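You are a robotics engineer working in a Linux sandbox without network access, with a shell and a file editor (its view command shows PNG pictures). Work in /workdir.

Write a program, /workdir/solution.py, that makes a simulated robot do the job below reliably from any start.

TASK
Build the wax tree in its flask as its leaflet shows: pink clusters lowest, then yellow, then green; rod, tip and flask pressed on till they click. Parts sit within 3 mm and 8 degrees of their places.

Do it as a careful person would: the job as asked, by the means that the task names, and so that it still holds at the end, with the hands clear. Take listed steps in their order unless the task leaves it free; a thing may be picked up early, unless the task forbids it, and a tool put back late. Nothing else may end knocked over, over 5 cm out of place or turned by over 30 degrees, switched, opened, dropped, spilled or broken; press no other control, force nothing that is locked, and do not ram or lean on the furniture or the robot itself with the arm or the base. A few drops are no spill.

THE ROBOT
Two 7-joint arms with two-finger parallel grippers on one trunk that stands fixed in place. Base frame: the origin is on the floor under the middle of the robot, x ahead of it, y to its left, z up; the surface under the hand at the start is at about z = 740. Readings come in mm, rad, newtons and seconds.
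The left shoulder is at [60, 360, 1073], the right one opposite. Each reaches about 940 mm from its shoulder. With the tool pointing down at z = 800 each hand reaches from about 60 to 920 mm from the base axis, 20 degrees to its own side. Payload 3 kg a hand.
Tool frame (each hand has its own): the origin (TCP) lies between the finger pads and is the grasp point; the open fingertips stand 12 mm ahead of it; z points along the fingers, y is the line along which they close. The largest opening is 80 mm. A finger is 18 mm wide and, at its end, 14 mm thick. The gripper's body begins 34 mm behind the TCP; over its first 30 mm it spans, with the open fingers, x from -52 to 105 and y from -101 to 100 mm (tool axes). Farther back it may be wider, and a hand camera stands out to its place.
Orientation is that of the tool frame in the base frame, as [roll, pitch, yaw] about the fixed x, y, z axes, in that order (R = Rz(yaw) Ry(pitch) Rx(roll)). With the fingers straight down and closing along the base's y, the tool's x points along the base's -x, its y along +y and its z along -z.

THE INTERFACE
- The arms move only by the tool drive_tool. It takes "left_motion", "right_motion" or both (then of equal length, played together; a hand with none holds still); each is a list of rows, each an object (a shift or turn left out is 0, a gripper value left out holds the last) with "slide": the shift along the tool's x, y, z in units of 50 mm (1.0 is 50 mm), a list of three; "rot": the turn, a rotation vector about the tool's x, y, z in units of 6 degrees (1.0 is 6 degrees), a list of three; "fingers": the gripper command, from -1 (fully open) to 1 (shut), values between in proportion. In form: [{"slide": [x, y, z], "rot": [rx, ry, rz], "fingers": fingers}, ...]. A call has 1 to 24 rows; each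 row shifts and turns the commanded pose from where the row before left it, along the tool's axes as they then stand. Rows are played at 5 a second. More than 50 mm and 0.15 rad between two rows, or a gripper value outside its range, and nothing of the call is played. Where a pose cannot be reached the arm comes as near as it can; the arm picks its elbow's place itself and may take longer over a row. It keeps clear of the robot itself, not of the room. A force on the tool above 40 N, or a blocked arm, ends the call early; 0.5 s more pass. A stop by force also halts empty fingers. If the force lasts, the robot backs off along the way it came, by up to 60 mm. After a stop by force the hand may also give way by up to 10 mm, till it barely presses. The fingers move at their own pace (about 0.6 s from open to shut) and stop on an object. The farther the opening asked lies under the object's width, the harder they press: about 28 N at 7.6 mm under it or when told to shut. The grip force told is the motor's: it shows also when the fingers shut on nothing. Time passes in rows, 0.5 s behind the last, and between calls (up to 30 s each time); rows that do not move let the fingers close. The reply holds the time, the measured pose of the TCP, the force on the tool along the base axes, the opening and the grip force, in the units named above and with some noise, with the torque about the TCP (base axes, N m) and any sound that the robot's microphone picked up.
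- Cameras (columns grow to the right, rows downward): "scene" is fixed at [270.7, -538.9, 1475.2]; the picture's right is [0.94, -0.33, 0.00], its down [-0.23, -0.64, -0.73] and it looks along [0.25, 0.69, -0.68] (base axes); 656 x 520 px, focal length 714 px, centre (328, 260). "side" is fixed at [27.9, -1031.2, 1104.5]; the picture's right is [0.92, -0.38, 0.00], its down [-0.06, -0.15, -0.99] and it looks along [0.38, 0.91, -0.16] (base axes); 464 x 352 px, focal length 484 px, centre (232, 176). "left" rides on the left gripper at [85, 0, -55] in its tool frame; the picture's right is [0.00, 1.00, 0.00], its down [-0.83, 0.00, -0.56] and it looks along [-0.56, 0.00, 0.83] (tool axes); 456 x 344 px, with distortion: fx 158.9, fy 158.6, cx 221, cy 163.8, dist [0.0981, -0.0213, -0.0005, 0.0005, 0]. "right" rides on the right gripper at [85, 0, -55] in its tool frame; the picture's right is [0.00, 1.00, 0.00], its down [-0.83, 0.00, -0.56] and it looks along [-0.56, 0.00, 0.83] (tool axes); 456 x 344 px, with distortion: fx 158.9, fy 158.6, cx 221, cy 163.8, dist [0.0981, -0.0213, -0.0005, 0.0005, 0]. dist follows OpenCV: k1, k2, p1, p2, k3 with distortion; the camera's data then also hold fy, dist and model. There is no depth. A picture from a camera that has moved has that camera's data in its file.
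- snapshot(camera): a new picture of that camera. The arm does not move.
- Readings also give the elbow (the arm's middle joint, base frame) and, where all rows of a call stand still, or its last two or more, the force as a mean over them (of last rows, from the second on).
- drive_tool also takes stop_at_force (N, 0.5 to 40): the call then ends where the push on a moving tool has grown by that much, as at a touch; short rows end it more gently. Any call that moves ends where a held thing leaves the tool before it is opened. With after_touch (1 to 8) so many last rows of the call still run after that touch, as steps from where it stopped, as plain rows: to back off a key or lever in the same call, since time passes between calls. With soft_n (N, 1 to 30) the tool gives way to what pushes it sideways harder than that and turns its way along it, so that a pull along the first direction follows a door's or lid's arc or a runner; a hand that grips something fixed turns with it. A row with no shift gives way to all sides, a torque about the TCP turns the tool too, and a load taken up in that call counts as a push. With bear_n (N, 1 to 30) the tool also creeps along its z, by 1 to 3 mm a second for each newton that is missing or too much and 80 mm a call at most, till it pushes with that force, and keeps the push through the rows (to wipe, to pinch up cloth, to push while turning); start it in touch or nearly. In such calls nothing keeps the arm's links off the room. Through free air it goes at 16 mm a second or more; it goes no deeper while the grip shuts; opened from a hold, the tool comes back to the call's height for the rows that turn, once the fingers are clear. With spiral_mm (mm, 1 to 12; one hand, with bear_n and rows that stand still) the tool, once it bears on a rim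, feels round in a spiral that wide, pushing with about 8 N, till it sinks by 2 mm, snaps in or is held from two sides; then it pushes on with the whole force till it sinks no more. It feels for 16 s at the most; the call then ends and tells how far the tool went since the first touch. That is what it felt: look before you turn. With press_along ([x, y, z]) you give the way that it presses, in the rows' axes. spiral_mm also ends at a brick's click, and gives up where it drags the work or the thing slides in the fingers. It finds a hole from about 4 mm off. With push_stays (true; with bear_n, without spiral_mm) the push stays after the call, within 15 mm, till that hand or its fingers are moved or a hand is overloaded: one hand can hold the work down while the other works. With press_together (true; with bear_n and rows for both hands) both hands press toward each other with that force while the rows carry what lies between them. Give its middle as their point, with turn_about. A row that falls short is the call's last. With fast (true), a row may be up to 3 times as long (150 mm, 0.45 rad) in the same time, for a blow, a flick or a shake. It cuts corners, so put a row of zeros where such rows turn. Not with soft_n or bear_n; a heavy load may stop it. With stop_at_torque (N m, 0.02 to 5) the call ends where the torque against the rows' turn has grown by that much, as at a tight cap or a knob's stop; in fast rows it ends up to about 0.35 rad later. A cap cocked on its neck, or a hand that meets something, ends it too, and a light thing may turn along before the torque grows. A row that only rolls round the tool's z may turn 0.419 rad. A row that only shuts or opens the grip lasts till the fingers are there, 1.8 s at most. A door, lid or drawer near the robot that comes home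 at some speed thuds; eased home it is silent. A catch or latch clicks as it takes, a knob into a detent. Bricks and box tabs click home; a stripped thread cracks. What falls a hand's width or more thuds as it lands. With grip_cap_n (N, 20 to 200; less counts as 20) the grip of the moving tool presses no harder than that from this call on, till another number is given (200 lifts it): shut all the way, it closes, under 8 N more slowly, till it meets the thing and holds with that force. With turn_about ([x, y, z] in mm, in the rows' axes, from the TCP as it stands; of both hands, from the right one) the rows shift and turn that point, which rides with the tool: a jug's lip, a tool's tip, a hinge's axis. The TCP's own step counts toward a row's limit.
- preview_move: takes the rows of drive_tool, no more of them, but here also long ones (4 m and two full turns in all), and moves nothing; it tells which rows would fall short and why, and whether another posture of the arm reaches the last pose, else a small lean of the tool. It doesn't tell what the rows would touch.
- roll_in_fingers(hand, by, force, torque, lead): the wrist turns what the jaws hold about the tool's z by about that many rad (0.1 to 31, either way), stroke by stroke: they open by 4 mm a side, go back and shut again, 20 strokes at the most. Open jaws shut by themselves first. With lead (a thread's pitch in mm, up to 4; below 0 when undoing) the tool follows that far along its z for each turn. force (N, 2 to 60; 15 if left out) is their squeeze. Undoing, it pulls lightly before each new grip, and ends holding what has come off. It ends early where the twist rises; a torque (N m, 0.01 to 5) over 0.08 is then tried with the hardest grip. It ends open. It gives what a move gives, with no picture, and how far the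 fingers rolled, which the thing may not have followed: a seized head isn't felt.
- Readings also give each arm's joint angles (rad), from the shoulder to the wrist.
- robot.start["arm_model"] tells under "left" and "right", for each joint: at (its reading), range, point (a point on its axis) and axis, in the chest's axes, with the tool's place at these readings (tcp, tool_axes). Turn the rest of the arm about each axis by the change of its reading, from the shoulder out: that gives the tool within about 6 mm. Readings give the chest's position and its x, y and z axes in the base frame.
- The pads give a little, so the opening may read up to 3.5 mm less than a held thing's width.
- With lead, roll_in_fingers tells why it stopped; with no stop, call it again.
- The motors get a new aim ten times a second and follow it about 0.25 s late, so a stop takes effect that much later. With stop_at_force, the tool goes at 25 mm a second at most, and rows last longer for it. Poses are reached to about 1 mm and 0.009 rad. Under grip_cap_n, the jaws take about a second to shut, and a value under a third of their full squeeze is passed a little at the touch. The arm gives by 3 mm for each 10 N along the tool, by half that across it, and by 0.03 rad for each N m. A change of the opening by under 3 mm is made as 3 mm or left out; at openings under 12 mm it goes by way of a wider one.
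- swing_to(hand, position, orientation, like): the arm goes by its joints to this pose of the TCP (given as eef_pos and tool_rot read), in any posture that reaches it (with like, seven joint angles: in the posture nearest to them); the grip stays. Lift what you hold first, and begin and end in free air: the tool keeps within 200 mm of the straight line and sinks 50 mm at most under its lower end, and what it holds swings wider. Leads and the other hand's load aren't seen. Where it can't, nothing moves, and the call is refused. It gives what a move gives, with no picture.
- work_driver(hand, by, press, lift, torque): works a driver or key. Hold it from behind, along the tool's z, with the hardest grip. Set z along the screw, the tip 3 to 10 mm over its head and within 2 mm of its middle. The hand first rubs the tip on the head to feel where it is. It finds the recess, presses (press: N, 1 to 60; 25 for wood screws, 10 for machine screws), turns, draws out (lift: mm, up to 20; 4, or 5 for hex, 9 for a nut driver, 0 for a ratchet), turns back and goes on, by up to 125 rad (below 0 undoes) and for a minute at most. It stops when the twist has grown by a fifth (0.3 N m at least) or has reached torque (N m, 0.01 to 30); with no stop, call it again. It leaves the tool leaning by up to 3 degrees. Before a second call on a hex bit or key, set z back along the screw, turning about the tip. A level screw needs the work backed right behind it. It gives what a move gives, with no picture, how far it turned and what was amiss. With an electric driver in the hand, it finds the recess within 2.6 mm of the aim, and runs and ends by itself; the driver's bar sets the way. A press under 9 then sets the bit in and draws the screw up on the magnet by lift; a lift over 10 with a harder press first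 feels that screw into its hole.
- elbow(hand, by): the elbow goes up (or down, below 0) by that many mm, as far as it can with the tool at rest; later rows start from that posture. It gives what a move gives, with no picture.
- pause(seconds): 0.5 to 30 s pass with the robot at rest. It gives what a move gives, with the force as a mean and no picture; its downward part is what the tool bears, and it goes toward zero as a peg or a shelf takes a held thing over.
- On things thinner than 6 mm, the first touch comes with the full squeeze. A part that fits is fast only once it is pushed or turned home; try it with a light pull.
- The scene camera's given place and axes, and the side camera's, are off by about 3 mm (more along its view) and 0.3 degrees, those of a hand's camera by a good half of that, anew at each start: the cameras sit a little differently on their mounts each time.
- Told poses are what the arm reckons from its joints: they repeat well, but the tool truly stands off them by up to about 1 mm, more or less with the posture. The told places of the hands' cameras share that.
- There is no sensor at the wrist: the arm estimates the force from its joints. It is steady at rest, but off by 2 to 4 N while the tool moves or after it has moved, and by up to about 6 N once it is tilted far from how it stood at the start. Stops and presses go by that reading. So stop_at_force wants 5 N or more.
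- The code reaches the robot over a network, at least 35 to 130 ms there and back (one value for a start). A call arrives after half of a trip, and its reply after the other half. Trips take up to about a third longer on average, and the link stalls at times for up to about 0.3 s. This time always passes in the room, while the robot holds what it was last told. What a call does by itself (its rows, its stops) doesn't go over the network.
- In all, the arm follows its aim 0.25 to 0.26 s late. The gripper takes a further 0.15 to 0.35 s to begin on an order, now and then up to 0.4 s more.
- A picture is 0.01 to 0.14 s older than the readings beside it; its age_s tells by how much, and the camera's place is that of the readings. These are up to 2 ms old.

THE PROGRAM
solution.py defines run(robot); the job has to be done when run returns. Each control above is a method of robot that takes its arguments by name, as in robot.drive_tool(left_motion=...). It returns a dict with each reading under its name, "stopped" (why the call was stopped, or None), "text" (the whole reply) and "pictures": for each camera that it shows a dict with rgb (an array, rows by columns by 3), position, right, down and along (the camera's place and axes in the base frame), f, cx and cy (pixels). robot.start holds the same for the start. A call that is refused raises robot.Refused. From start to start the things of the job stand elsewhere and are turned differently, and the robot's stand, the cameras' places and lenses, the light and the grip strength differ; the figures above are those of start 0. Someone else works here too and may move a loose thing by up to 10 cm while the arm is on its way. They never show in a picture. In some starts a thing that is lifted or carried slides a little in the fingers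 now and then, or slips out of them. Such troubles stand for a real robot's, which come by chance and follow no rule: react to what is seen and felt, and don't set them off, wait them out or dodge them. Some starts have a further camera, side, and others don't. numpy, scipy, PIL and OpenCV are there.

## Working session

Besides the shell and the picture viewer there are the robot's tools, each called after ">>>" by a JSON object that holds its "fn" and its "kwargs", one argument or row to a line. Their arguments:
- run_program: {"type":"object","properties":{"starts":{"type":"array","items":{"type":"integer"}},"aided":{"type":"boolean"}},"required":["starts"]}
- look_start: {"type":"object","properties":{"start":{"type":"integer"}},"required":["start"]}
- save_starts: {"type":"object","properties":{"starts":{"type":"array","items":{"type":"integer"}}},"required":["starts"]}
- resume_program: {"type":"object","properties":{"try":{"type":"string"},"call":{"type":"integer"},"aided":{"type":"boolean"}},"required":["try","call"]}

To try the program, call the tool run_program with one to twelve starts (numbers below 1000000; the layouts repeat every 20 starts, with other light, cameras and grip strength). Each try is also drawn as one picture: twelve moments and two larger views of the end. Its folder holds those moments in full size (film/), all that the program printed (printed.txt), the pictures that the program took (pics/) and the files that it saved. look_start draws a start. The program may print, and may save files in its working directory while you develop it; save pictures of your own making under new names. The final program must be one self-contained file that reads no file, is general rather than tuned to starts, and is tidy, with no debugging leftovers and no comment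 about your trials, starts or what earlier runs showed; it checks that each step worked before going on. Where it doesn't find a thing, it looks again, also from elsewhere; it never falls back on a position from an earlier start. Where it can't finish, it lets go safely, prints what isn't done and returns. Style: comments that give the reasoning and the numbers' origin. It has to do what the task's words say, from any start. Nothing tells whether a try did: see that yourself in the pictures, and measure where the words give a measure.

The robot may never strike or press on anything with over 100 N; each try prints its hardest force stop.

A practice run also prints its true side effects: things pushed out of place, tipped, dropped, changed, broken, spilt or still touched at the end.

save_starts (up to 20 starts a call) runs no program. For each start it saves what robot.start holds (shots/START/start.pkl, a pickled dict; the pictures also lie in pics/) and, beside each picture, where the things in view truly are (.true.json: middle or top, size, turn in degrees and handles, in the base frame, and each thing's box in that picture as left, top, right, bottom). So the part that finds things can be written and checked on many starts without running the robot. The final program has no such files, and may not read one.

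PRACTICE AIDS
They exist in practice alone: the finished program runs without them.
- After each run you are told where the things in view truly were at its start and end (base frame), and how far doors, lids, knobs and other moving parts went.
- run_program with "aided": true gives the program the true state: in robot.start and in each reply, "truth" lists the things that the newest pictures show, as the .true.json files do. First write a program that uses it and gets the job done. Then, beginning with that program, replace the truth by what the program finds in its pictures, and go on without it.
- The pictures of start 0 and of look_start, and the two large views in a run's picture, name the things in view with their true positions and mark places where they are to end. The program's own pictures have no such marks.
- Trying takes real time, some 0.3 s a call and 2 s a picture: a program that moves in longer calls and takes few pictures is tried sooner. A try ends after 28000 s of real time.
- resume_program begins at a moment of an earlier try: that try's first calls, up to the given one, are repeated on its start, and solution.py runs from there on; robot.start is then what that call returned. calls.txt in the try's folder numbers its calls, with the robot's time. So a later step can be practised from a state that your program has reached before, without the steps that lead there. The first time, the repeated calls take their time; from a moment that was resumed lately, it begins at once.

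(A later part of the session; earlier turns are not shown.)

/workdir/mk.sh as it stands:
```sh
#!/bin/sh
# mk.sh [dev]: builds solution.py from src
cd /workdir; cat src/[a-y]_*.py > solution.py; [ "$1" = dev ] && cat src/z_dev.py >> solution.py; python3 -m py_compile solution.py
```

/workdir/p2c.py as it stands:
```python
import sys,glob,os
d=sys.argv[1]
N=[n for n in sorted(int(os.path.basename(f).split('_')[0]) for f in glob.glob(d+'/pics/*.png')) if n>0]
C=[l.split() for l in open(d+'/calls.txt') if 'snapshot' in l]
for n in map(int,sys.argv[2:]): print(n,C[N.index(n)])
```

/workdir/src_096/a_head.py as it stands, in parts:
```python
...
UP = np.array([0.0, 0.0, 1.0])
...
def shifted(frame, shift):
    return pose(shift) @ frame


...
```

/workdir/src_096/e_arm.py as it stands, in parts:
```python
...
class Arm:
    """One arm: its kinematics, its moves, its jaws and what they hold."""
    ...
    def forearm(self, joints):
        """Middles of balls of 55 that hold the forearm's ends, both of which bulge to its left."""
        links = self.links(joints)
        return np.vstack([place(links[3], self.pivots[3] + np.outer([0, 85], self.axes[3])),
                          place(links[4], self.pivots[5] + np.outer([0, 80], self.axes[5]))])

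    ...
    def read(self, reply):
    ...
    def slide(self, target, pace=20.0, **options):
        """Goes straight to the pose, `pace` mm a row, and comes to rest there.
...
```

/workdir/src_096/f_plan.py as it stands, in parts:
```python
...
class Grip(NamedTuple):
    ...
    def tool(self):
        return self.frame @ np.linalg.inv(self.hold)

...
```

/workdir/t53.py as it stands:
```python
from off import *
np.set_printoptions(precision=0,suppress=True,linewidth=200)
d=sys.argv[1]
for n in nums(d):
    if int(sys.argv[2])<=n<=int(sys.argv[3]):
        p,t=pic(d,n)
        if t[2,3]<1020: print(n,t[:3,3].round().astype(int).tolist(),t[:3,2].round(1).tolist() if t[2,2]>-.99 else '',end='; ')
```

View /workdir/v/a.png

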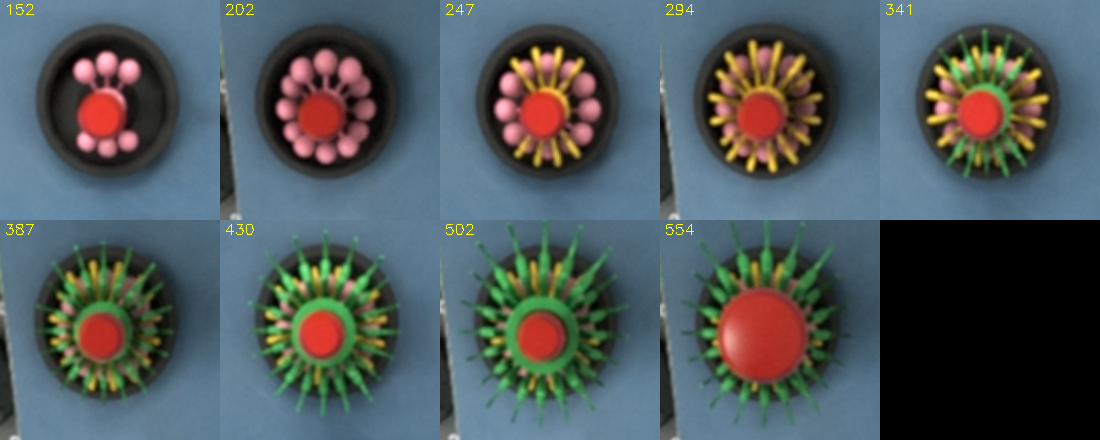

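```bash
cd /workdir && wc -l runs/096_start1070/calls.txt; python3 t53.py runs/096_start1070 200 600; echo; grep -n elbow runs/096_start1070/calls.txt; cat e16.py; cat rs2.sh; cat src/z_dev.py
```

```text
1022 runs/096_start1070/calls.txt
203 [591, 332, 860] ; 213 [591, 332, 852] ; 219 [589, 331, 852] ; 226 [657, 331, 842] [-0.3, 0.0, -1.0]; 230 [451, 114, 908] ; 236 [452, 115, 777] ; 246 [589, 331, 911] ; 249 [589, 331, 861] ; 257 [590, 331, 852] ; 264 [590, 329, 852] ; 270 [590, 397, 843] [0.0, -0.3, -1.0]; 275 [461, 357, 908] ; 280 [462, 357, 775] ; 290 [590, 329, 911] ; 293 [589, 330, 862] ; 302 [590, 329, 852] ; 308 [589, 331, 852] ; 314 [657, 331, 842] [-0.3, 0.0, -1.0]; 359 [625, 303, 908] ; 362 [625, 306, 908] ; 365 [627, 306, 908] ; 371 [591, 332, 852] ; 378 [589, 331, 853] ; 384 [658, 330, 842] [-0.3, -0.0, -1.0]; 426 [625, 112, 913] ; 429 [626, 114, 913] ; 432 [627, 114, 914] ; 438 [592, 331, 852] ; 444 [590, 330, 852] ; 450 [658, 331, 843] [-0.3, 0.0, -1.0]; 472 [591, 331, 852] ; 478 [590, 330, 852] ; 485 [658, 331, 843] [-0.3, 0.0, -1.0]; 489 [540, -78, 910] ; 494 [541, -80, 776] ; 503 [589, 329, 910] ; 506 [590, 330, 861] ; 515 [589, 330, 852] ; 521 [591, 328, 852] ; 527 [590, 396, 843] [0.0, -0.3, -1.0]; 531 [421, 197, 909] ; 537 [423, 196, 776] ; 546 [591, 330, 910] ; 552 [591, 331, 862] ; 560 [591, 330, 852] ; 567 [589, 330, 853] ; 573 [657, 330, 843] [-0.3, 0.0, -1.0]; 577 [416, -3, 908] ; 582 [417, -1, 775] ; 598 [590, 329, 910] ; 
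865:865 1276.7 s elbow

G['all'] = 1
def _run(robot):
    arm = Arm(robot, 'left')
    print(robot.start['text'][-260:].replace('\n', ' | ')[-129:])
    def T(cam='scene'):
        r = robot.snapshot(camera=cam)
        print(arm.tool[:3, 3], arm.tool[:3, 2].round(2).tolist(), arm.opening, [(t['centre'], t['tilt'], t['foot_top_z']) for t in r['truth'] if t['name'].startswith('casting')])
    print(arm.joints.round(3).tolist())
    T(); robot.pause(seconds=0.5); T()
def verdict(): pass
class J: room = None
G['job'] = J
#!/bin/sh
# rs2.sh START files... : dev build + START + files
cd /workdir; ./mk.sh dev; python3 -c "
import pickle
s=pickle.load(open('shots/$1/start.pkl','rb')); print('\nSTART=%r'%{k:s[k] for k in ('arm_model','chest position','chest axes')})" >> solution.py
shift; cat "$@" >> solution.py; python3 -m py_compile solution.py


# ======== dev instrumentation
import pickle, time, traceback
np.set_printoptions(precision=1, suppress=True, linewidth=200)
KIND = {'bead': 'pink', 'disc': 'yellow', 'earring': 'green', 'sprue base': 'base', 'sprue rod': 'rod', 'wax tip': 'tip', 'casting': 'flask', 'flask sleeve': 'sleeve'}
G = dict(truth=[], n=0, t=0, log=[], maxtries=None)
def P(*a): print('[%d %.0fs]' % (G['n'], G['t']), *a)
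def true_of(part, frame=None):
    m = Part(part.kind, part.frame if frame is None else frame).middle()
    c = [t for t in G['truth'] if any(t['name'].startswith(n) and k == part.kind for n, k in KIND.items())]
    if not c: return ''
    t = min(c, key=lambda t: np.linalg.norm(m - t['centre']))
    f = part.frame if frame is None else frame
    lying = part.kind == 'flask' and abs(f[2, 2]) < .5
    dz = m[2] - t['centre'][2] if lying else f[2, 3] - t['foot_top_z'][0]
    dy = np.degrees(wrap(yaw_of(f) - deg(t['yaw']), np.pi)) if part.kind in CLUSTERS else 0
    return 'err %.1f %.1f %.1f yaw %.1f tilt %s' % (*(m - t['centre'])[:2], dz, dy, t['tilt'])
class Spy:
    def __init__(self, robot): self._r = robot; self.start = robot.start; self.Refused = robot.Refused
    def __getattr__(self, name):
        def call(**k):
            G['n'] += 1
            r = getattr(self._r, name)(**k)
            if r.get('truth'): G['truth'] = r['truth']
            if 'time' in r: G['t'] = r['time']
            if k.get('spiral_mm'): print('spiral at', G['n'], r['left_eef_pos'], str(r['stopped'])[29:70])
            if r.get('stopped'): P('STOP', name, str(r['stopped']).split(';')[0].replace('the force on the tool ', '')[11:100], r.get('left_eef_pos'), r.get('left_ft_force'), r.get('left_joint angles') if 'blocked' in r['stopped'] else '')
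            for line in r['text'].splitlines():
                if line.startswith('heard'): P(line)
            return r
        return call
_look = Bench.look
def look(self, arm):
    v = _look(self, arm)
    for p, hold in arm.load.items():
        c = [t for t in G['truth'] if any(t['name'].startswith(n) and k == p.kind for n, k in KIND.items())]
        if c:
            m = Part(p.kind, p.frame, SHAPES[p.kind]).middle(); t = min(c, key=lambda t: np.linalg.norm(m - t['centre']))
            P('  INHAND', p.kind, (t['centre'] - m) @ arm.tool[:3, :3], 'tilt', t['tilt'], arm.opening, arm.squeeze)
    G['log'].append((G['n'], arm.side, {**v.picture, 'rgb': cv2.imencode('.jpg', v.picture['rgb'][..., ::-1], [cv2.IMWRITE_JPEG_QUALITY, 99, cv2.IMWRITE_JPEG_SAMPLING_FACTOR, cv2.IMWRITE_JPEG_SAMPLING_FACTOR_444])[1]}, arm.tool.copy(), arm.opening, arm.mount.copy(), [(p.kind, p.frame.copy(), p.state) for p in self.parts], G['truth'])); return v
Bench.look = look
_fit = fit
def fit(part, views, others, free='xyw', reach=6.0):
    G['ov'] = _fit(part, views, others, free, reach); G['fr'] = part.frame; return G['ov']
_measure = Bench.measure
def measure(self, part, views, free, reach=6.0, others=None):
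    try: return _measure(self, part, views, free, reach, others)
    finally:
        ov = G['ov'] or -1
        if not G.get('quiet') or ov < .6:
            P('  meas', part.kind, part.state, free, 'ov %.2f' % ov, 'd', (G['fr'] - part.frame)[:3, 3], 'rot', np.degrees(turn_of(G['fr'][:3, :3] @ part.frame[:3, :3].T)), true_of(part, G['fr']))
Bench.measure = measure
_inspect = Bench.inspect
def inspect(self, view):
    G['quiet'] = True
    try: _inspect(self, view)
    finally: G['quiet'] = False
Bench.inspect = inspect
_pick = Bench.take
def pick(self, arm, part, grip):
    P('PICK', arm.side, part.kind, part.middle(), 'cost %.0f w %.1f' % (grip.cost, grip.width), 'z', grip.tool()[:3, 2].round(2).tolist())
    r = _pick(self, arm, part, grip); P('  holds', arm.opening, arm.squeeze, r); return r
Bench.take = pick
_rel = Bench.release
def release(self, arm, state):
    part, = arm.load; P('RELEASE', part.kind, state, 'tcp', arm.tool[:3, 3], 'grip', arm.opening, arm.squeeze); _rel(self, arm, state)
Bench.release = release
_survey = Bench.survey
def survey(self):
    _survey(self); P('SURVEY', len(self.parts), 'missing', [k for k in KIT if len(self.of(k)) < KIT[k]], 'left', self.room.left, 'ceil', self.ceiling(self.left), self.ceiling(self.right))
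Bench.survey = survey
_rt = Job.read_turns
def read_turns(self):
    r = _rt(self); foot = self.built('rod').frame[:2, 3]
    T = sorted((t for t in G['truth'] if 'cluster' in t['name'] and np.linalg.norm(np.array(t['centre'][:2]) - foot) < 6), key=lambda t: t['centre'][2])
    d = self.deviations(); e = [wrap(yaw_of(p.frame) - deg(t['yaw']), np.pi) for p, t in zip(self.stack(), T)]
    P('TURNS', r, np.degrees(d - d[0]).round(), 'err', np.degrees(e).round(), 'match', G.get('m')); return r
Job.read_turns = read_turns
_mt = match_turns
def match_turns(part, view, others, play):
    m, w, s = _mt(part, view, others, play)
    if part.frame[2, 3] >= max(o.frame[2, 3] for o in others if o.kind in CLUSTERS):
        i = m.argmax(); far = np.abs(wrap(np.arange(180) - i, 180)) > 8; G['m'] = '%.2f far %.2f without %.2f shift %s' % (m.max(), m[far].max(), w, s[:2])
    return m, w, s
_tw = Job.twist
def twist(self, level, angle):
    P('TWIST', level, np.degrees(angle).round()); n = G['n']; _tw(self, level, angle)
    if G['n'] == n: print('no room to twist')
Job.twist = twist
_cl = Bench.check_load
def check_load(self, view, slack=3.0):
    part, = self.left.load; z = part.frame[2, 3]; _cl(self, view, slack)
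    if abs(part.frame[2, 3] - z) > .5: print('slid', part.kind, round(z - part.frame[2, 3]), 'at', G['n'])
Bench.check_load = check_load
_ph = Arm.push_home
def push_home(self, most):
    n = G['n']; r = _ph(self, most); P('PUSH', r, 'calls', G['n'] - n, self.tool[:3, 3]); return r
Arm.push_home = push_home
_se = Bench.swap_ends
def swap_ends(self, s, views):
    ov = [fit(Part('sleeve', f), views, self.besides(s), free_axes(s), 3) or 0 for f in (s.frame, s.frame @ pose(34 * UP, turn([np.pi, 0, 0])))]
    print('ends', G['n'], s.frame[:3, 2], '%.3f %.3f' % tuple(ov)); return _se(self, s, views)
Bench.swap_ends = swap_ends
_sl = Arm.slide
def slide(self, target, pace=20.0, **o):
    d = (target - self.tool)[:3, 3]; r = _sl(self, target, pace, **o)
    P('   slide', int('stop_at_force' in o), pace, d.round(1).tolist(), (target - self.tool)[:3, 3].round(1).tolist(), '%.1f' % (60 * angle_between(target, self.tool))); return r
Arm.slide = slide
def verdict():
    j = G['job']; b = j.of('base')
    if not b or not G['log'][-1][7]: return
    lv = {}
    for e in G['log']:
        base = [t for t in e[7] if t['name'] == 'sprue base']
        for t in e[7]:
            if base and np.linalg.norm(np.subtract(t['centre'], base[0]['centre'])[:2]) < 8 and t['centre'][2] < 880:
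                key = round((t['centre'][2] - 765.5) / 11) if 'cluster' in t['name'] else t['name'].split()[-1]
                lv[key] = (t, np.linalg.norm(np.subtract(t['centre'], base[0]['centre'])[:2]))
    if 0 in lv: print('yaws', [round(wrap(lv[k][0]['yaw'] - lv[0][0]['yaw'] - 90 * k, 180)) for k in range(8) if k in lv], 'tilts', [lv[k][0]['tilt'] for k in range(8) if k in lv])
    print(' '.join('%s z%.0f t%s d%.0f' % (k, lv[k][0]['foot_top_z'][0], lv[k][0]['tilt'], lv[k][1]) for k in ('rod', 'tip', 'flask', 'sleeve') if k in lv))
_run = run
_init = Job.__init__
def init(self, robot): _init(self, robot); G['job'] = self
Job.__init__ = init
def run(robot):
    if 'arm_model' not in robot.start: robot.start.update({k: v for k, v in START.items() if k not in robot.start})
    import io, contextlib
    t0 = time.process_time(); buf = io.StringIO()
    with contextlib.redirect_stdout(buf):
        try: _run(Spy(robot)); verdict()
        except Exception: print(traceback.format_exc())
    open('log.txt', 'w').write(buf.getvalue())
    lines = buf.getvalue().splitlines()
    print('\n'.join(l[:130] for l in (lines[-40:] if G.get('all') else [l for l in lines if not l.startswith("[")][-G.get("tail", 14):])))
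    P('cpu %.0f' % (time.process_time() - t0))
    room = G['job'].room
    pickle.dump((G['log'], room and room.__dict__), open('data.pkl', 'wb'))
```

View /workdir/runs/096_start1070/film.png

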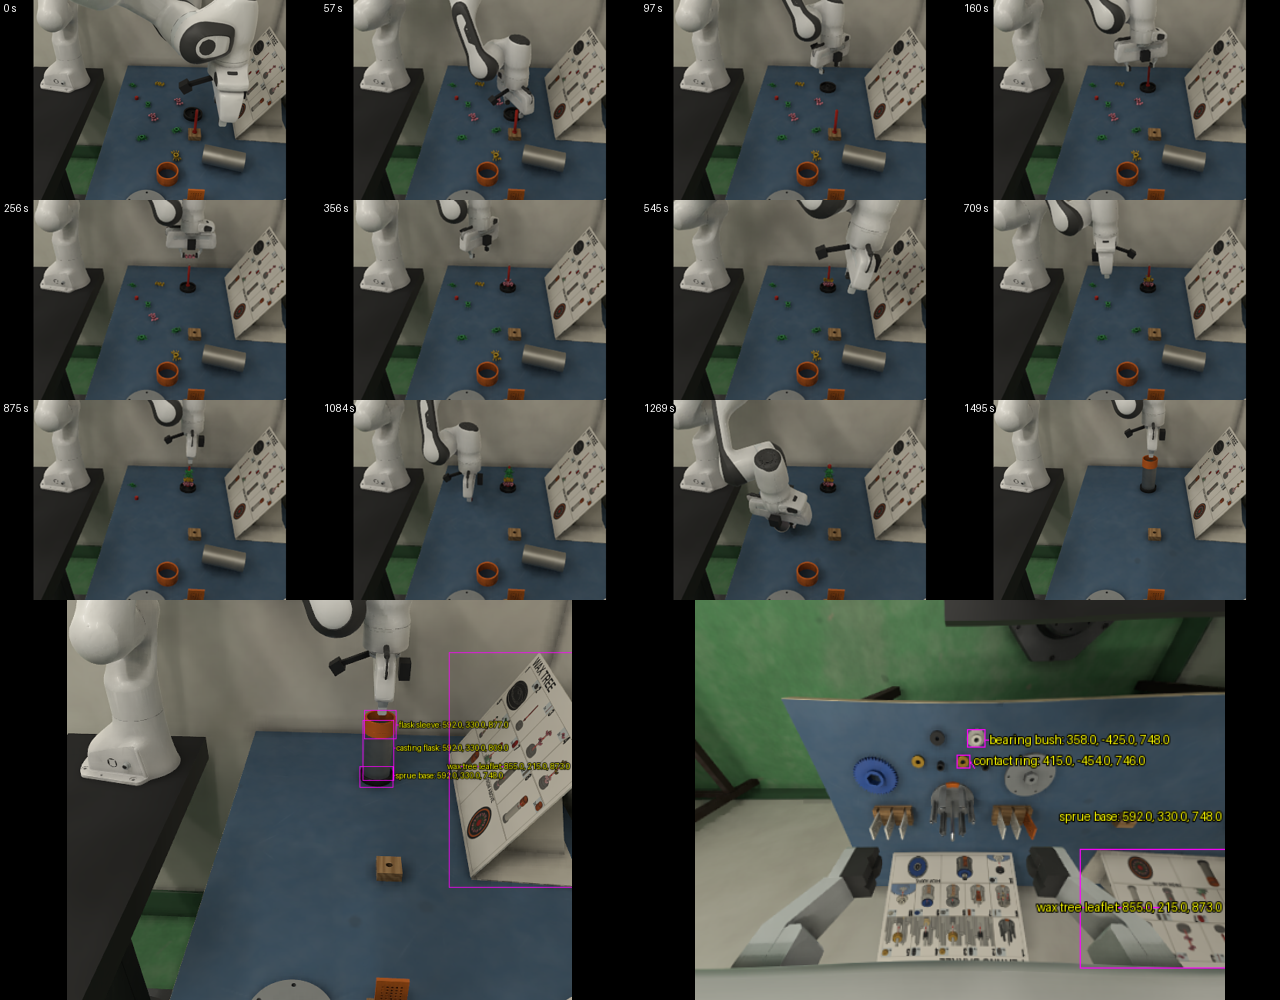

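```bash
cd /workdir && python3 p2c.py runs/096_start1070 314 384 450 485; awk 'NR>=258 && NR<=300' runs/096_start1070/calls.txt | tr '\n' ';'; ls shots | tr '\n' ' '; cat off.py
```

```text
314 ['276', '412.2', 's', 'snapshot']
384 ['342', '502.4', 's', 'snapshot']
450 ['405', '590.9', 's', 'snapshot']
485 ['438', '639.4', 's', 'snapshot']
258 388.1 s drive_tool;259 389.1 s drive_tool;260 390.4 s swing_to;261 391.3 s drive_tool;262 392.5 s drive_tool;263 395.4 s drive_tool;264 395.5 s snapshot;265 396.7 s drive_tool;266 399.5 s swing_to;267 400.5 s drive_tool;268 401.2 s drive_tool;269 404.2 s drive_tool;270 404.3 s snapshot;271 405.5 s drive_tool;272 407.0 s swing_to;273 408.0 s drive_tool;274 408.7 s drive_tool;275 412.2 s drive_tool;276 412.2 s snapshot;277 413.8 s drive_tool;278 415.8 s swing_to;279 416.7 s swing_to;280 419.3 s swing_to;281 420.2 s drive_tool;282 421.4 s drive_tool;283 426.3 s drive_tool;284 427.2 s drive_tool;285 428.6 s drive_tool;286 429.5 s drive_tool;287 430.5 s drive_tool;288 431.6 s drive_tool;289 432.9 s drive_tool;290 433.9 s drive_tool;291 434.8 s drive_tool;292 436.6 s drive_tool;293 437.8 s drive_tool;294 439.1 s drive_tool;295 440.7 s drive_tool;296 443.1 s swing_to;297 444.3 s swing_to;298 445.8 s swing_to;299 446.8 s drive_tool;300 446.8 s snapshot;0 1 10 1006 1022 1026 1047 1053 11 12 13 14 15 16 17 18 19 2 219 3 330 4 5 6 7 8 9 # offline helpers: views from the pictures of an unaided run
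import json,glob,cv2,numpy as np,sys,os
exec(open('/workdir/solution.py').read().split('def run(robot)')[0])
CAM=np.array([[0,1,0],[-0.829,0,-0.559],[-0.559,0,0.829]]); CAM/=np.linalg.norm(CAM,axis=1,keepdims=True)
def nums(d): return sorted(int(os.path.basename(f).split('_')[0]) for f in glob.glob(d+'/pics/*_left.png'))
def pic(d,n):
    f=f'{d}/pics/{n:03d}_left'
    p=json.load(open(f+'.json')); p['rgb']=cv2.imread(f+'.png')[...,::-1].copy()
    told=np.array([p[k] for k in ('right','down','along')]); R=Rotation.from_matrix(told.T@CAM).as_matrix()
    return p,pose(np.array(p['position'])-R@[85,0,-55],R)
def view(d,n,opening=80,mount=np.zeros(6)):
    p,t=pic(d,n); v=View(p,t,opening,mount); v.tool=t; return v
def setup(d):
    import pickle
    if os.path.exists(d+'/setup.pkl'): return pickle.load(open(d+'/setup.pkl','rb'))
    ns=[n for n in nums(d) if n>0][:9]; views=[view(d,n) for n in ns]
    room=Room(views[:6])
    for v in views: v.scenery=room.scenery()
    parts=[]
    for k,c in KIT.items(): parts+=find(k,c,views[:6],room,parts)
    m=calibrate(views,parts); pickle.dump(m,open(d+'/setup.pkl','wb')); return m
def degrade(rgb,level=1,rng=np.random.default_rng(0),gain=None):
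    """darker and grainier than any camera seen so far"""
    if not level: return rgb
    x=rgb.astype(np.float32)*(gain or .7)
    lum=cv2.GaussianBlur(rng.normal(size=x.shape[:2]).astype(np.float32),(0,0),.5); ch=cv2.GaussianBlur(rng.normal(size=x.shape).astype(np.float32),(0,0),1.0)
    return np.clip(x+level*(2.8*lum[...,None]/lum.std()+1.2*ch/ch.std()),0,255).round().astype(np.uint8)
def logged(e,room=None,level=0):
    pic={**e[2],'rgb':degrade(cv2.imdecode(e[2]['rgb'],1)[...,::-1],level)}; v=View(pic,e[3],e[4],e[5]); v.tool=e[3]
    if room: r=Room.__new__(Room); r.__dict__=room; v.scenery=r.scenery() if 'leaflet' in room else {}
    parts=[]
    for k,f,s in e[6]: parts.append(Part(k,f.copy())); parts[-1].state=s
    return v,parts
```

>>> {"fn": "save_starts", "kwargs": {
  "starts": [1070,1077]
}}

```text
shots/1070: start.pkl, pics/000_scene.true.json, pics/000_right.true.json, pics/000_left.true.json, pics/000_side.true.json
shots/1077: start.pkl, pics/000_scene.true.json, pics/000_right.true.json, pics/000_left.true.json, pics/000_side.true.json
```

```bash
cd /workdir && cat > e20.py <<'EOF'

G['all'] = 1
def _run(robot):
    arm = Arm(robot, 'left')
    def show(r):
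        print(arm.tool[:3, 3], arm.tool[:3, 2].round(2).tolist(), arm.opening, r['left_ft_force'], r['left_elbow'], str(r['stopped'])[:60])
        print('   ', arm.joints.round(3).tolist(), arm.forearm(arm.joints)[:, 1].round())
    show(robot.start)
    print(arm.limits.round(2).tolist())
    robot.snapshot(camera='scene'); robot.snapshot(camera='side')
    for i in range(3):
        arm.slide(shifted(arm.tool, 30 * UP), 10)
        r = robot.pause(seconds=0.5); arm.read(r); show(r)
        robot.snapshot(camera='scene'); robot.snapshot(camera='side')
def verdict(): pass
class J: room = None
G['job'] = J
EOF
./rs2.sh 1070 e20.py; awk 'NR>=342 && NR<=368' runs/096_start1070/calls.txt | tr '\n' ';'; echo; awk 'NR>=405 && NR<=420' runs/096_start1070/calls.txt | tr '\n' ';'
```

```text
342 502.4 s snapshot;343 503.9 s drive_tool;344 506.0 s swing_to;345 507.1 s swing_to;346 509.7 s swing_to;347 510.6 s drive_tool;348 511.8 s drive_tool;349 516.9 s drive_tool;350 518.2 s drive_tool;351 519.4 s drive_tool;352 520.6 s drive_tool;353 521.6 s drive_tool;354 522.5 s drive_tool;355 524.1 s drive_tool;356 525.2 s drive_tool;357 526.1 s drive_tool;358 527.2 s drive_tool;359 528.6 s drive_tool;360 531.2 s swing_to;361 532.6 s swing_to;362 534.2 s swing_to;363 535.2 s drive_tool;364 535.2 s snapshot;365 537.5 s swing_to;366 538.5 s drive_tool;367 538.5 s snapshot;368 540.1 s swing_to;
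405 590.9 s snapshot;406 592.4 s drive_tool;407 594.4 s swing_to;408 595.4 s drive_tool;409 596.7 s drive_tool;410 601.6 s drive_tool;411 603.0 s drive_tool;412 604.2 s drive_tool;413 605.4 s drive_tool;414 606.4 s drive_tool;415 607.3 s drive_tool;416 608.3 s drive_tool;417 609.2 s drive_tool;418 610.6 s drive_tool;419 612.1 s drive_tool;420 614.1 s swing_to;
```

>>> {"fn": "resume_program", "kwargs": {
  "try": "096_start1070",
  "call": 293,
  "aided": true
}}

```text
start 1070: the program ran to its end; ended at 445 s after 14 calls; force stops 0; side effects: none; picture: runs/098_start1070/film.png
truly, at the start (base frame, mm): sprue base middle [605.0, 138.0, 748.0], turned 5.0 degrees; bead cluster middle [549.0, 221.0, 746.0], turned 110.0 degrees; bead cluster middle [451.0, 113.0, 746.0], turned -63.0 degrees; disc cluster middle [462.0, 356.0, 746.0], turned 165.0 degrees; disc cluster middle [540.0, -81.0, 746.0], turned -78.0 degrees; earring cluster middle [541.0, 44.0, 746.0], turned -155.0 degrees; earring cluster middle [338.0, 338.0, 746.0], turned 139.0 degrees; earring cluster middle [419.0, -3.0, 746.0], turned 16.0 degrees; earring cluster middle [422.0, 196.0, 746.0], turned 95.0 degrees; flask sleeve middle [514.0, -165.0, 757.0], turned 177.0 degrees; sprue rod middle [605.0, 20.0, 805.0], turned -90.0 degrees; wax tip middle [369.0, 237.0, 747.0], turned -1.0 degrees; casting flask middle [688.0, -104.0, 770.0], turned 171.0 degrees; hatch panel middle [590.0, -263.0, 786.0], turned 180.0 degrees; barrel panel middle [590.0, -305.0, 786.0], turned 0.0 degrees; barrel panel middle [590.0, -343.0, 786.0], turned 0.0 degrees
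truly, at the end (base frame, mm): sprue base middle [591.0, 330.0, 748.0], turned 5.0 degrees; bead cluster middle [591.0, 331.0, 766.0], turned 178.0 degrees; bead cluster middle [591.0, 330.0, 777.0], turned 88.0 degrees; disc cluster middle [591.0, 330.0, 788.0], turned -23.0 degrees; disc cluster middle [540.0, -81.0, 746.0], turned -78.0 degrees; earring cluster middle [541.0, 44.0, 746.0], turned -155.0 degrees; earring cluster middle [338.0, 338.0, 746.0], turned 139.0 degrees; earring cluster middle [419.0, -3.0, 746.0], turned 16.0 degrees; earring cluster middle [422.0, 196.0, 746.0], turned 95.0 degrees; flask sleeve middle [514.0, -165.0, 757.0], turned 177.0 degrees; sprue rod middle [591.0, 330.0, 802.0], turned -90.0 degrees; wax tip middle [369.0, 237.0, 747.0], turned -1.0 degrees; casting flask middle [688.0, -104.0, 770.0], turned 171.0 degrees; wax tree leaflet middle [855.0, 215.0, 873.0], turned -93.0 degrees; bearing bush middle [358.0, -425.0, 748.0], turned -90.0 degrees; contact ring middle [415.0, -454.0, 746.0], turned -90.0 degrees
[591.9 331.3 793.4] [-0.3, -0.71, -0.64] 55.4 [-5.1, 0.3, 0.5] [338.0, 273.9, 1221.1] None
    [0.501, 0.908, -0.775, 1.824, 1.197, 1.625, 0.304] [273. 344. 438. 482.]
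[[-2.86, 2.86], [-1.73, 1.73], [-2.86, 2.86], [0.1, 3.04], [-2.86, 2.86], [-0.58, 3.12], [-3.65, 2.08]]
[3 439s] STOP drive_tool row 3 (left hand): the arm was blocked [592.2, 331.3, 801.3] [-4.1, 0.4, -0.5] [0.504, 0.89, -0.782, 1.82
[3 439s]    slide 0 10 [0.0, 0.0, 30.0] [-0.3, 0.0, 22.1] 0.0
[592.2 331.2 801.3] [-0.3, -0.71, -0.64] 55.4 [-4.1, 0.5, -0.5] [335.1, 274.0, 1225.9] None
    [0.504, 0.89, -0.782, 1.829, 1.187, 1.63, 0.312] [274. 345. 439. 483.]
[7 441s] STOP drive_tool row 4 (left hand): the arm was blocked [591.8, 331.3, 819.1] [-4.0, -0.3, 0.0] [0.517, 0.852, -0.796, 1.8
[7 441s]    slide 0 10 [0.0, 0.0, 30.0] [0.4, -0.1, 12.2] 0.0
[591.8 331.3 819. ] [-0.3, -0.71, -0.64] 55.4 [-4.0, -0.4, 0.0] [328.9, 275.0, 1238.0] None
    [0.515, 0.852, -0.796, 1.845, 1.166, 1.639, 0.328] [275. 347. 439. 484.]
[11 444s]    slide 0 10 [0.0, 0.0, 30.0] [-0.2, 0.2, 0.4] 0.0
[592.  331.2 848.5] [-0.3, -0.71, -0.64] 55.4 [-4.7, 1.5, -0.8] [317.9, 277.9, 1255.9] None
    [0.532, 0.789, -0.82, 1.862, 1.129, 1.655, 0.36] [278. 350. 440. 486.]
[14 445s] cpu 0
```

```bash
cd /workdir && ls runs/098_start1070/pics | tail; python3 - <<'EOF'
import cv2,glob,numpy as np
f=sorted(glob.glob('runs/098_start1070/pics/*scene.png'))
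g=sorted(glob.glob('runs/098_start1070/pics/*side.png'))
print(f,g)
a=cv2.imread(f[-3]); b=cv2.imread(g[-3]); b=cv2.resize(b,None,fx=520/352,fy=520/352)
cv2.imwrite('v/a.png',np.hstack([a,b[:520]]))
EOF
cat src/d_room.py; cat src/b_shapes.py
```

```text
339_side.json
339_side.png
342_scene.json
342_scene.png
343_side.json
343_side.png
346_scene.json
346_scene.png
347_side.json
347_side.png
['runs/098_start1070/pics/334_scene.png', 'runs/098_start1070/pics/338_scene.png', 'runs/098_start1070/pics/342_scene.png', 'runs/098_start1070/pics/346_scene.png'] ['runs/098_start1070/pics/335_side.png', 'runs/098_start1070/pics/339_side.png', 'runs/098_start1070/pics/343_side.png', 'runs/098_start1070/pics/347_side.png']


# ------------------------------------------------------------------------------------------ room
CELL = 5.0
GRID = np.stack(np.meshgrid(np.arange(150, 1150, CELL), np.arange(-550, 800, CELL), [0.0],
                            indexing='ij'), -1)[:, :, 0]
LEAFLET_LEAN = 0.543            # the leaflets stand like tents, 265 high, their faces leaning 144 back
LEAFLET_WIDTH = 420.0
KIT_WIDTH = 800.0               # this kit lies within that of the table's left end; another follows


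class Room:
    """What stays where it is: the table's edges, the wall, the leaflets and other people's things."""

    def __init__(self, views):
        ground = GRID + TABLE * UP
        free = np.max([view.sample(view.mask('table'), ground) for view in views], axis=0) > 0.5
        xs, ys = GRID[:, 0, 0], GRID[0, :, 1]
        rows = np.flatnonzero(free[:, (ys > 0) & (ys < 400)].mean(1) > 0.5)
        if len(rows) < 40:
            raise Unfinished('the table is not in view')
        self.front = xs[rows[0]]
        self.left = ys[np.flatnonzero(free[rows[5]:rows[35]].mean(0) > 0.5)[-1]]
        self.wall = self.left + 15      # the table stands that far off the wall

        # The other kit's leaflet begins where the table is hidden for a depth of 100.
        ahead = ndimage.maximum_filter1d(free[:, ys < self.left - KIT_WIDTH].mean(1), 21, origin=-10)
        self.back = xs[rows[35] + np.argmax(ahead[rows[35]:] < 0.3)] - CELL

        # This kit's leaflet may stand nearer and askew. It hides over half of a band of 700.
        band = (ys < self.left) & (ys > self.left - 700)
        foot = rows[35] + np.argmax(free[rows[35]:, band].mean(1) < 0.55)
        strip = free[foot - 7:foot + 7, band]
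        edge = strip[0] & ~strip[-1]
        across, depth = ys[band][edge], xs[foot - 7] + CELL * (strip[:, edge].sum(0) - 0.5)
        skew, start = stats.theilslopes(depth, across, method='joint')[:2]
        hidden = 1.0 * (~free[foot + 8] & (ys < self.left))
        middle = ys[band][ndimage.uniform_filter1d(hidden, int(LEAFLET_WIDTH / CELL))[band].argmax()]
        self.leaflet = pose([start + skew * middle, middle, TABLE], turn(-skew * UP))
        self.things = np.zeros((0, 3))

    def gap(self, points):
        """How far the hull of these points stays from the wall and the leaflets."""
        face = np.array([-1, 0, LEAFLET_LEAN]) / np.hypot(1, LEAFLET_LEAN)
        local = place(np.linalg.inv(self.leaflet), points)
        # It is enough that one of the planes through the leaflet's slanting edges lies between.
        leaflet = max((np.cos(a) * local @ face + np.sin(a) * local[:, 1]).min()
                      - abs(np.sin(a)) * (LEAFLET_WIDTH / 2 + 10) for a in deg(np.arange(-90, 91, 30)))
        return min(leaflet, ((points - [self.back, 0, TABLE]) @ face).min(), self.wall - points[:, 1].max())

    def inside(self, points, margin=0.0):
        """Whether the points are over the open table, by that margin."""
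        x, y, local = points[..., 0], points[..., 1], place(np.linalg.inv(self.leaflet), points)
        beside = np.maximum(-local[..., 0], abs(local[..., 1]) - LEAFLET_WIDTH / 2)
        return np.min([x - self.front, self.back - x, self.left - y, beside], axis=0) > margin

    def scenery(self):
        """For each kind of part, tiles that cover what else has its colour:
        the wall and the leaflets are grey, and the floor is green."""
        ys = np.arange(-900, self.left + 300, 50)
        back = [box((self.back - 4, self.back + 200), (y - 25, y + 25), (TABLE,)) for y in ys]
        left = [box((x - 25, x + 25), (self.left, self.left + 150), (TABLE,))
                for x in np.arange(self.front, 1100, 50)]
        front = [box((x - 100, x), (y - 25, y + 25), (TABLE,)) for y in ys
                 for x in self.front + 3 - np.arange(0, 400, 100)]
        face = self.leaflet @ pose([-4, 0, 0], turn([0, np.arctan(LEAFLET_LEAN), 0]))
        leaflet = [place(face, box((0,), (y, y + 55), (z, z + 75)))
                   for y in np.arange(-220, 220, 55) for z in np.arange(0, 300, 75)]
        return {'base': back + left + leaflet, 'flask': back + left + leaflet, 'green': front}

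    def map_things(self, views, parts):
        """The tops of all that is neither table nor kit: columns end where a view sees past them."""
        hulls = [part.corners() for part in parts]
        kit = [cv2.dilate(view.draw(hulls), np.ones((7, 7))) > 0 for view in views]
        columns = GRID[self.inside(GRID, 30)] + TABLE * UP
        tops = []
        for height in np.arange(2, 200, 6):
            points = columns + height * UP
            past = np.max([view.sample(view.mask('table'), points) for view in views], axis=0)
            strange = np.sum([view.sample(view.open & ~known, points)
                              for view, known in zip(views, kit)], axis=0)
            solid = (past < 0.5) & (strange > 1.5)
            if height > 2:
                tops.append(points[~solid] - 3 * UP)
            columns = columns[solid]
        self.things = np.vstack(tops + [columns + 200 * UP])


ROUND = {'flask': (FLASK_RADIUS, FLASK_LENGTH), 'sleeve': (SLEEVE_RADIUS, SLEEVE_LENGTH),
         'tip': (TIP_RADIUS, TIP_LENGTH)}
LYING = {kind: pose([-length / 2, 0, radius], turn([0, np.pi / 2, 0]))
         for kind, (radius, length) in ROUND.items()}
LYING['rod'] = pose([-ROD_LENGTH / 2, 0, 8.9], turn([0, deg(92), 0]))        # propped on its collar
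END_FOR_END = {kind: pose(length * UP, turn([np.pi, 0, 0])) for kind, (_, length) in ROUND.items()}
# The ways in which each kind may rest on the table, the usual one first: its frames about the spot,
# the heights at which its colour shows there, about how far that spreads, and the least overlap of
# a find. True finds give 0.7 to 0.95; the other kit's grey plate gives a lying flask up to 0.8.
RESTS = {**dict.fromkeys(CLUSTERS, [([np.eye(4)], (6,), 14, 0.55)]),
         'base': [([np.eye(4)], (6,), 28, 0.7)],
         'tip': [([np.eye(4)], (8,), 6, 0.55)],
         'sleeve': [([np.eye(4), LYING['sleeve']], (17, 32), 32, 0.55)],
         # The floor of the rod's holder is 10 thick. A rod that has fallen into a hole may lean,
         # and then still matches an upright one by 0.7.
         'rod': [([pose(10 * UP), np.eye(4)], (35, 55, 75, 95, 115), 4, 0.8),
                 ([LYING['rod']], (5,), 30, 0.6),
                 ([pose(10 * UP, turn([0, 0.1, 0]))], (60, 70, 80), 4, 0.7)],
         'flask': [([LYING['flask']], (FLASK_RADIUS,), 24, 0.83),
                   ([np.eye(4)], (FLASK_LENGTH,), 40, 0.5)]}


def candidates(kind, heights, spread, views, room):
    """Places on the table where the views agree on the colour of that kind, the best first."""
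    colour, shown = (sum(view.sample(image(view), GRID + (TABLE + height) * UP)
                         for view in views for height in heights)
                     for image in (lambda view: view.mask(kind), lambda view: view.open))
    area = room.inside(GRID, 5) & (GRID[..., 1] > room.left - KIT_WIDTH)
    agreed = np.where(room.inside(GRID), colour / np.maximum(shown, 1), 0)
    score = ndimage.gaussian_filter(agreed, 0.6 * spread / CELL)
    if kind == 'rim':
        ring = np.abs(np.hypot(*np.mgrid[-7:8, -7:8]) * CELL - FLASK_RADIUS + 1) < 3
        score = 3 * (ndimage.correlate(agreed, ring / ring.sum()) - score)
    peaks = area & (score == ndimage.maximum_filter(score, 7)) & (score > 0.12)
    return GRID[peaks][np.argsort(-score[peaks])] + TABLE * UP


def free_axes(part):
    """What a fit can tell of a part on the table: a round part that stands has no turn to it."""
    return 'xyw' if part.kind in CLUSTERS or part.lies() else 'xy'


def fit_at(part, spot, views, others):
    """Fits the part, whose frame is given about the spot. Returns the mean overlap."""
    yaws = deg(np.arange(0, 180, 22.5)) if 'w' in free_axes(part) else [0]
    frames = [pose(spot, turn(yaw * UP)) @ part.frame for yaw in yaws]
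    part.frame = frames[0]
    windows = [Window(view, part, others, 70 if part.lies() else 15) for view in views]
    part.frame = max(frames, key=lambda frame: sum(window.overlap(frame) for window in windows))
    if 0.5 < part.frame[2, 2] < 0.999:      # it leans, by an angle that has yet to be found
        fit(part, views, others, 'xyzuv', 20)
    fit(part, views, others, free_axes(part), 12)
    if part.kind == 'rod' and part.lies():      # only its collar tells which end is which
        ends = [Part('rod', part.frame), Part('rod', spun(part.frame, np.pi, part.middle()))]
        part.frame = max(ends, key=lambda end: fit(end, views, others, 'xyw', 3) or 0).frame
    windows = [Window(view, part, others, 12) for view in views]
    overlaps = [window.overlap(part.frame) for window in windows if window.seen > 0.55]
    return np.mean(overlaps) if len(overlaps) > 1 else 0


def fallen_tip(spot, views, others):
    """The frame of a tip that may rest any way up. Its outline tells whether it stands or lies,
    and its bore, whose shade is 0.5 or more under its rim's, tells one end from the other."""
    def score(probe):
        overlap = fit(probe, views, others, free_axes(probe)) or 0
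        rim, bore = (place(probe.frame, circle(radius, 0)) for radius in (6.7, 2))
        for view in views:
            ray = probe.frame[:3, 3] - view.position
            if ray @ probe.frame[:3, 2] > 0.35 * np.linalg.norm(ray):       # it looks into the bore
                darker = np.mean(view.sample(view.shade, rim) - view.sample(view.shade, bore))
                overlap += 0.1 * (darker - 0.25)
        return overlap

    frames = [pose(spot), pose(spot) @ END_FOR_END['tip']]
    frames += [pose(spot, turn(yaw * UP)) @ LYING['tip'] for yaw in deg(np.arange(0, 360, 45))]
    return max((Part('tip', frame) for frame in frames), key=score).frame


def find(kind, count, views, room, others):
    """Up to `count` parts of that kind, the best fits first."""
    parts = []
    for rests, heights, spread, least in RESTS[kind]:
        found = []
        spots = candidates(Part(kind, rests[0]).outline().kind, heights, spread, views, room)
        for spot, rest in itertools.product(spots[:count + 3], rests):
            probe = Part(kind, rest).outline()
            overlap = fit_at(probe, spot, views, others)
            if overlap > least and room.inside(probe.middle(), 5):
                found.append((overlap, Part(kind, probe.frame)))
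        for _, part in sorted(found, key=lambda entry: -entry[0]):
            if all(np.linalg.norm(part.middle() - other.middle()) > 20 for other in parts):
                parts.append(part)
        if parts:
            break
    return parts[:count]


# ---------------------------------------------------------------------------------------- shapes
# A shape is a list of convex pieces, each given by its corners. The sizes are measured on the
# parts' coloured outlines. A part's origin is the middle of its foot; a cluster's long axis is its x.

def circle(radius, z, count=20):
    angles = np.arange(count) * 2 * np.pi / count
    return np.stack([radius * np.cos(angles), radius * np.sin(angles), np.full(count, z)], 1)


def cylinder(radius, foot, top, count=20):
    return np.vstack([circle(radius, foot, count), circle(radius, top, count)])


def lathed(profile, count):
    """A round body from (radius, height) pairs, in short pieces that bend with the lens."""
    return [np.vstack([circle(*low, count), circle(*high, count)])
            for low, high in zip(profile, profile[1:])]


def tube(outer, inner, height, count):
    rings = np.stack([circle(r, z, count) for r in (outer, inner) for z in (0, height)], 1)
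    return [np.vstack([rings[i - 1], rings[i]]) for i in range(count)]


def box(xs, ys, zs):
    return np.array(list(itertools.product(xs, ys, zs)), float)


def upright_disc(middle, radius, thickness):
    return cylinder(radius, -thickness / 2, thickness / 2, 12)[:, [0, 2, 1]] + middle


def ball(middle, radius):
    return np.vstack([circle(radius * np.cos(a), radius * np.sin(a), 10)
                      for a in deg([-70, -35, 0, 35, 70])]) + middle


def cluster(pattern, angles):
    """A hub with a fan of like patterns on either side."""
    return tube(8.5, 5.75, 11, 12) + [piece @ turn(deg(side + angle) * UP).T
                                      for side in (0, 180) for angle in angles for piece in pattern]


STALK = box((8, 14), (-0.8, 0.8), (4.7, 6.3))
HOOK = [box((9, 14.2), (-1.2, 1.2), (0.6, 10.7)), box((13, 17.6), (-1.1, 1.1), (1, 4.5)),
        box((17, 23.5), (-0.2, 0.2), (3.6, 4.2))]
HUB, ROD_LENGTH, FLASK_LENGTH, FLASK_RADIUS = 11.0, 111.0, 126.0, 30.0
SLEEVE_LENGTH, SLEEVE_RADIUS, TIP_LENGTH, TIP_RADIUS = 34.0, 32.2, 14.5, 8.2
CLUSTERS = ('pink', 'yellow', 'green')
SHAPES = {
    'pink': cluster([STALK, ball([17.6, 0, 6], 5.8)], (-31, 0, 31)),
    'yellow': cluster([STALK, upright_disc([17.4, 0, 6.1], 4.6, 2.7)], (-35, -11.7, 11.7, 35)),
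    'green': cluster(HOOK, (-36.5, -18.2, 0, 18.2, 36.5)),
    'base': [cylinder(36.6, 2.2, 14.8, 32)],
    'rod': [cylinder(4.5, 0, 10, 12), cylinder(7.3, 10, 15.3)]      # stub and collar
    + lathed([(4.85, z) for z in [*np.arange(14, 103, HUB), 107.5]] + [(3.5, ROD_LENGTH)], 12),
    'tip': [np.vstack([cylinder(TIP_RADIUS, 0, 12.3), circle(4, TIP_LENGTH)])],
    'flask': lathed([(FLASK_RADIUS, z) for z in np.linspace(0, FLASK_LENGTH, 10)], 28),
    'sleeve': tube(SLEEVE_RADIUS, 31, 12, 24)       # its foot is thin-walled and goes over the flask
    + [piece + 12 * UP for piece in tube(SLEEVE_RADIUS, 27.6, SLEEVE_LENGTH - 12, 24)],
    # A flask that stands mirrors the table. All that shows of it is its bright upper rim or,
    # in the shade of the palm, its dark mouth.
    'rim': [piece + (FLASK_LENGTH - 0.3) * UP for piece in tube(FLASK_RADIUS, 28, 0.3, 36)],
    'mouth': [cylinder(27.4, FLASK_LENGTH - 0.3, FLASK_LENGTH, 36)],
}


def finger_shape(opening):
    """The two fingers in the tool's axes: a pad, and an arm that slopes out to the body."""
    finger = [box((-9, 9), (0, 14), (-6, 12)),
              np.vstack([box((-9, 9), (1, 15), (-4,)), box((-11, 11), (8, 27), (-34,))])]
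    return [(piece + [0, opening / 2, 0]) * [1, side, 1] for piece in finger for side in (1, -1)]


BODY = [np.vstack([box((-18, 18), (-102, 102), (-34,)), box((-31, 31), (-102, 102), (-80, -100))]),
        box((-52, -28), (-15, 15), (-82, -45)),                                  # plug
        box((74, 110), (-18, 18), (-82, -46)),                                   # camera
        np.vstack([box((25,), (-9, 9), (-99, -91)), box((80,), (-9, 9), (-74, -66))]),  # its stalk
        box((-30, 30), (0, 90), (-150, -110)),                                   # wrist socket
        cylinder(48, -265, -100, 8)]                                             # wrist
```

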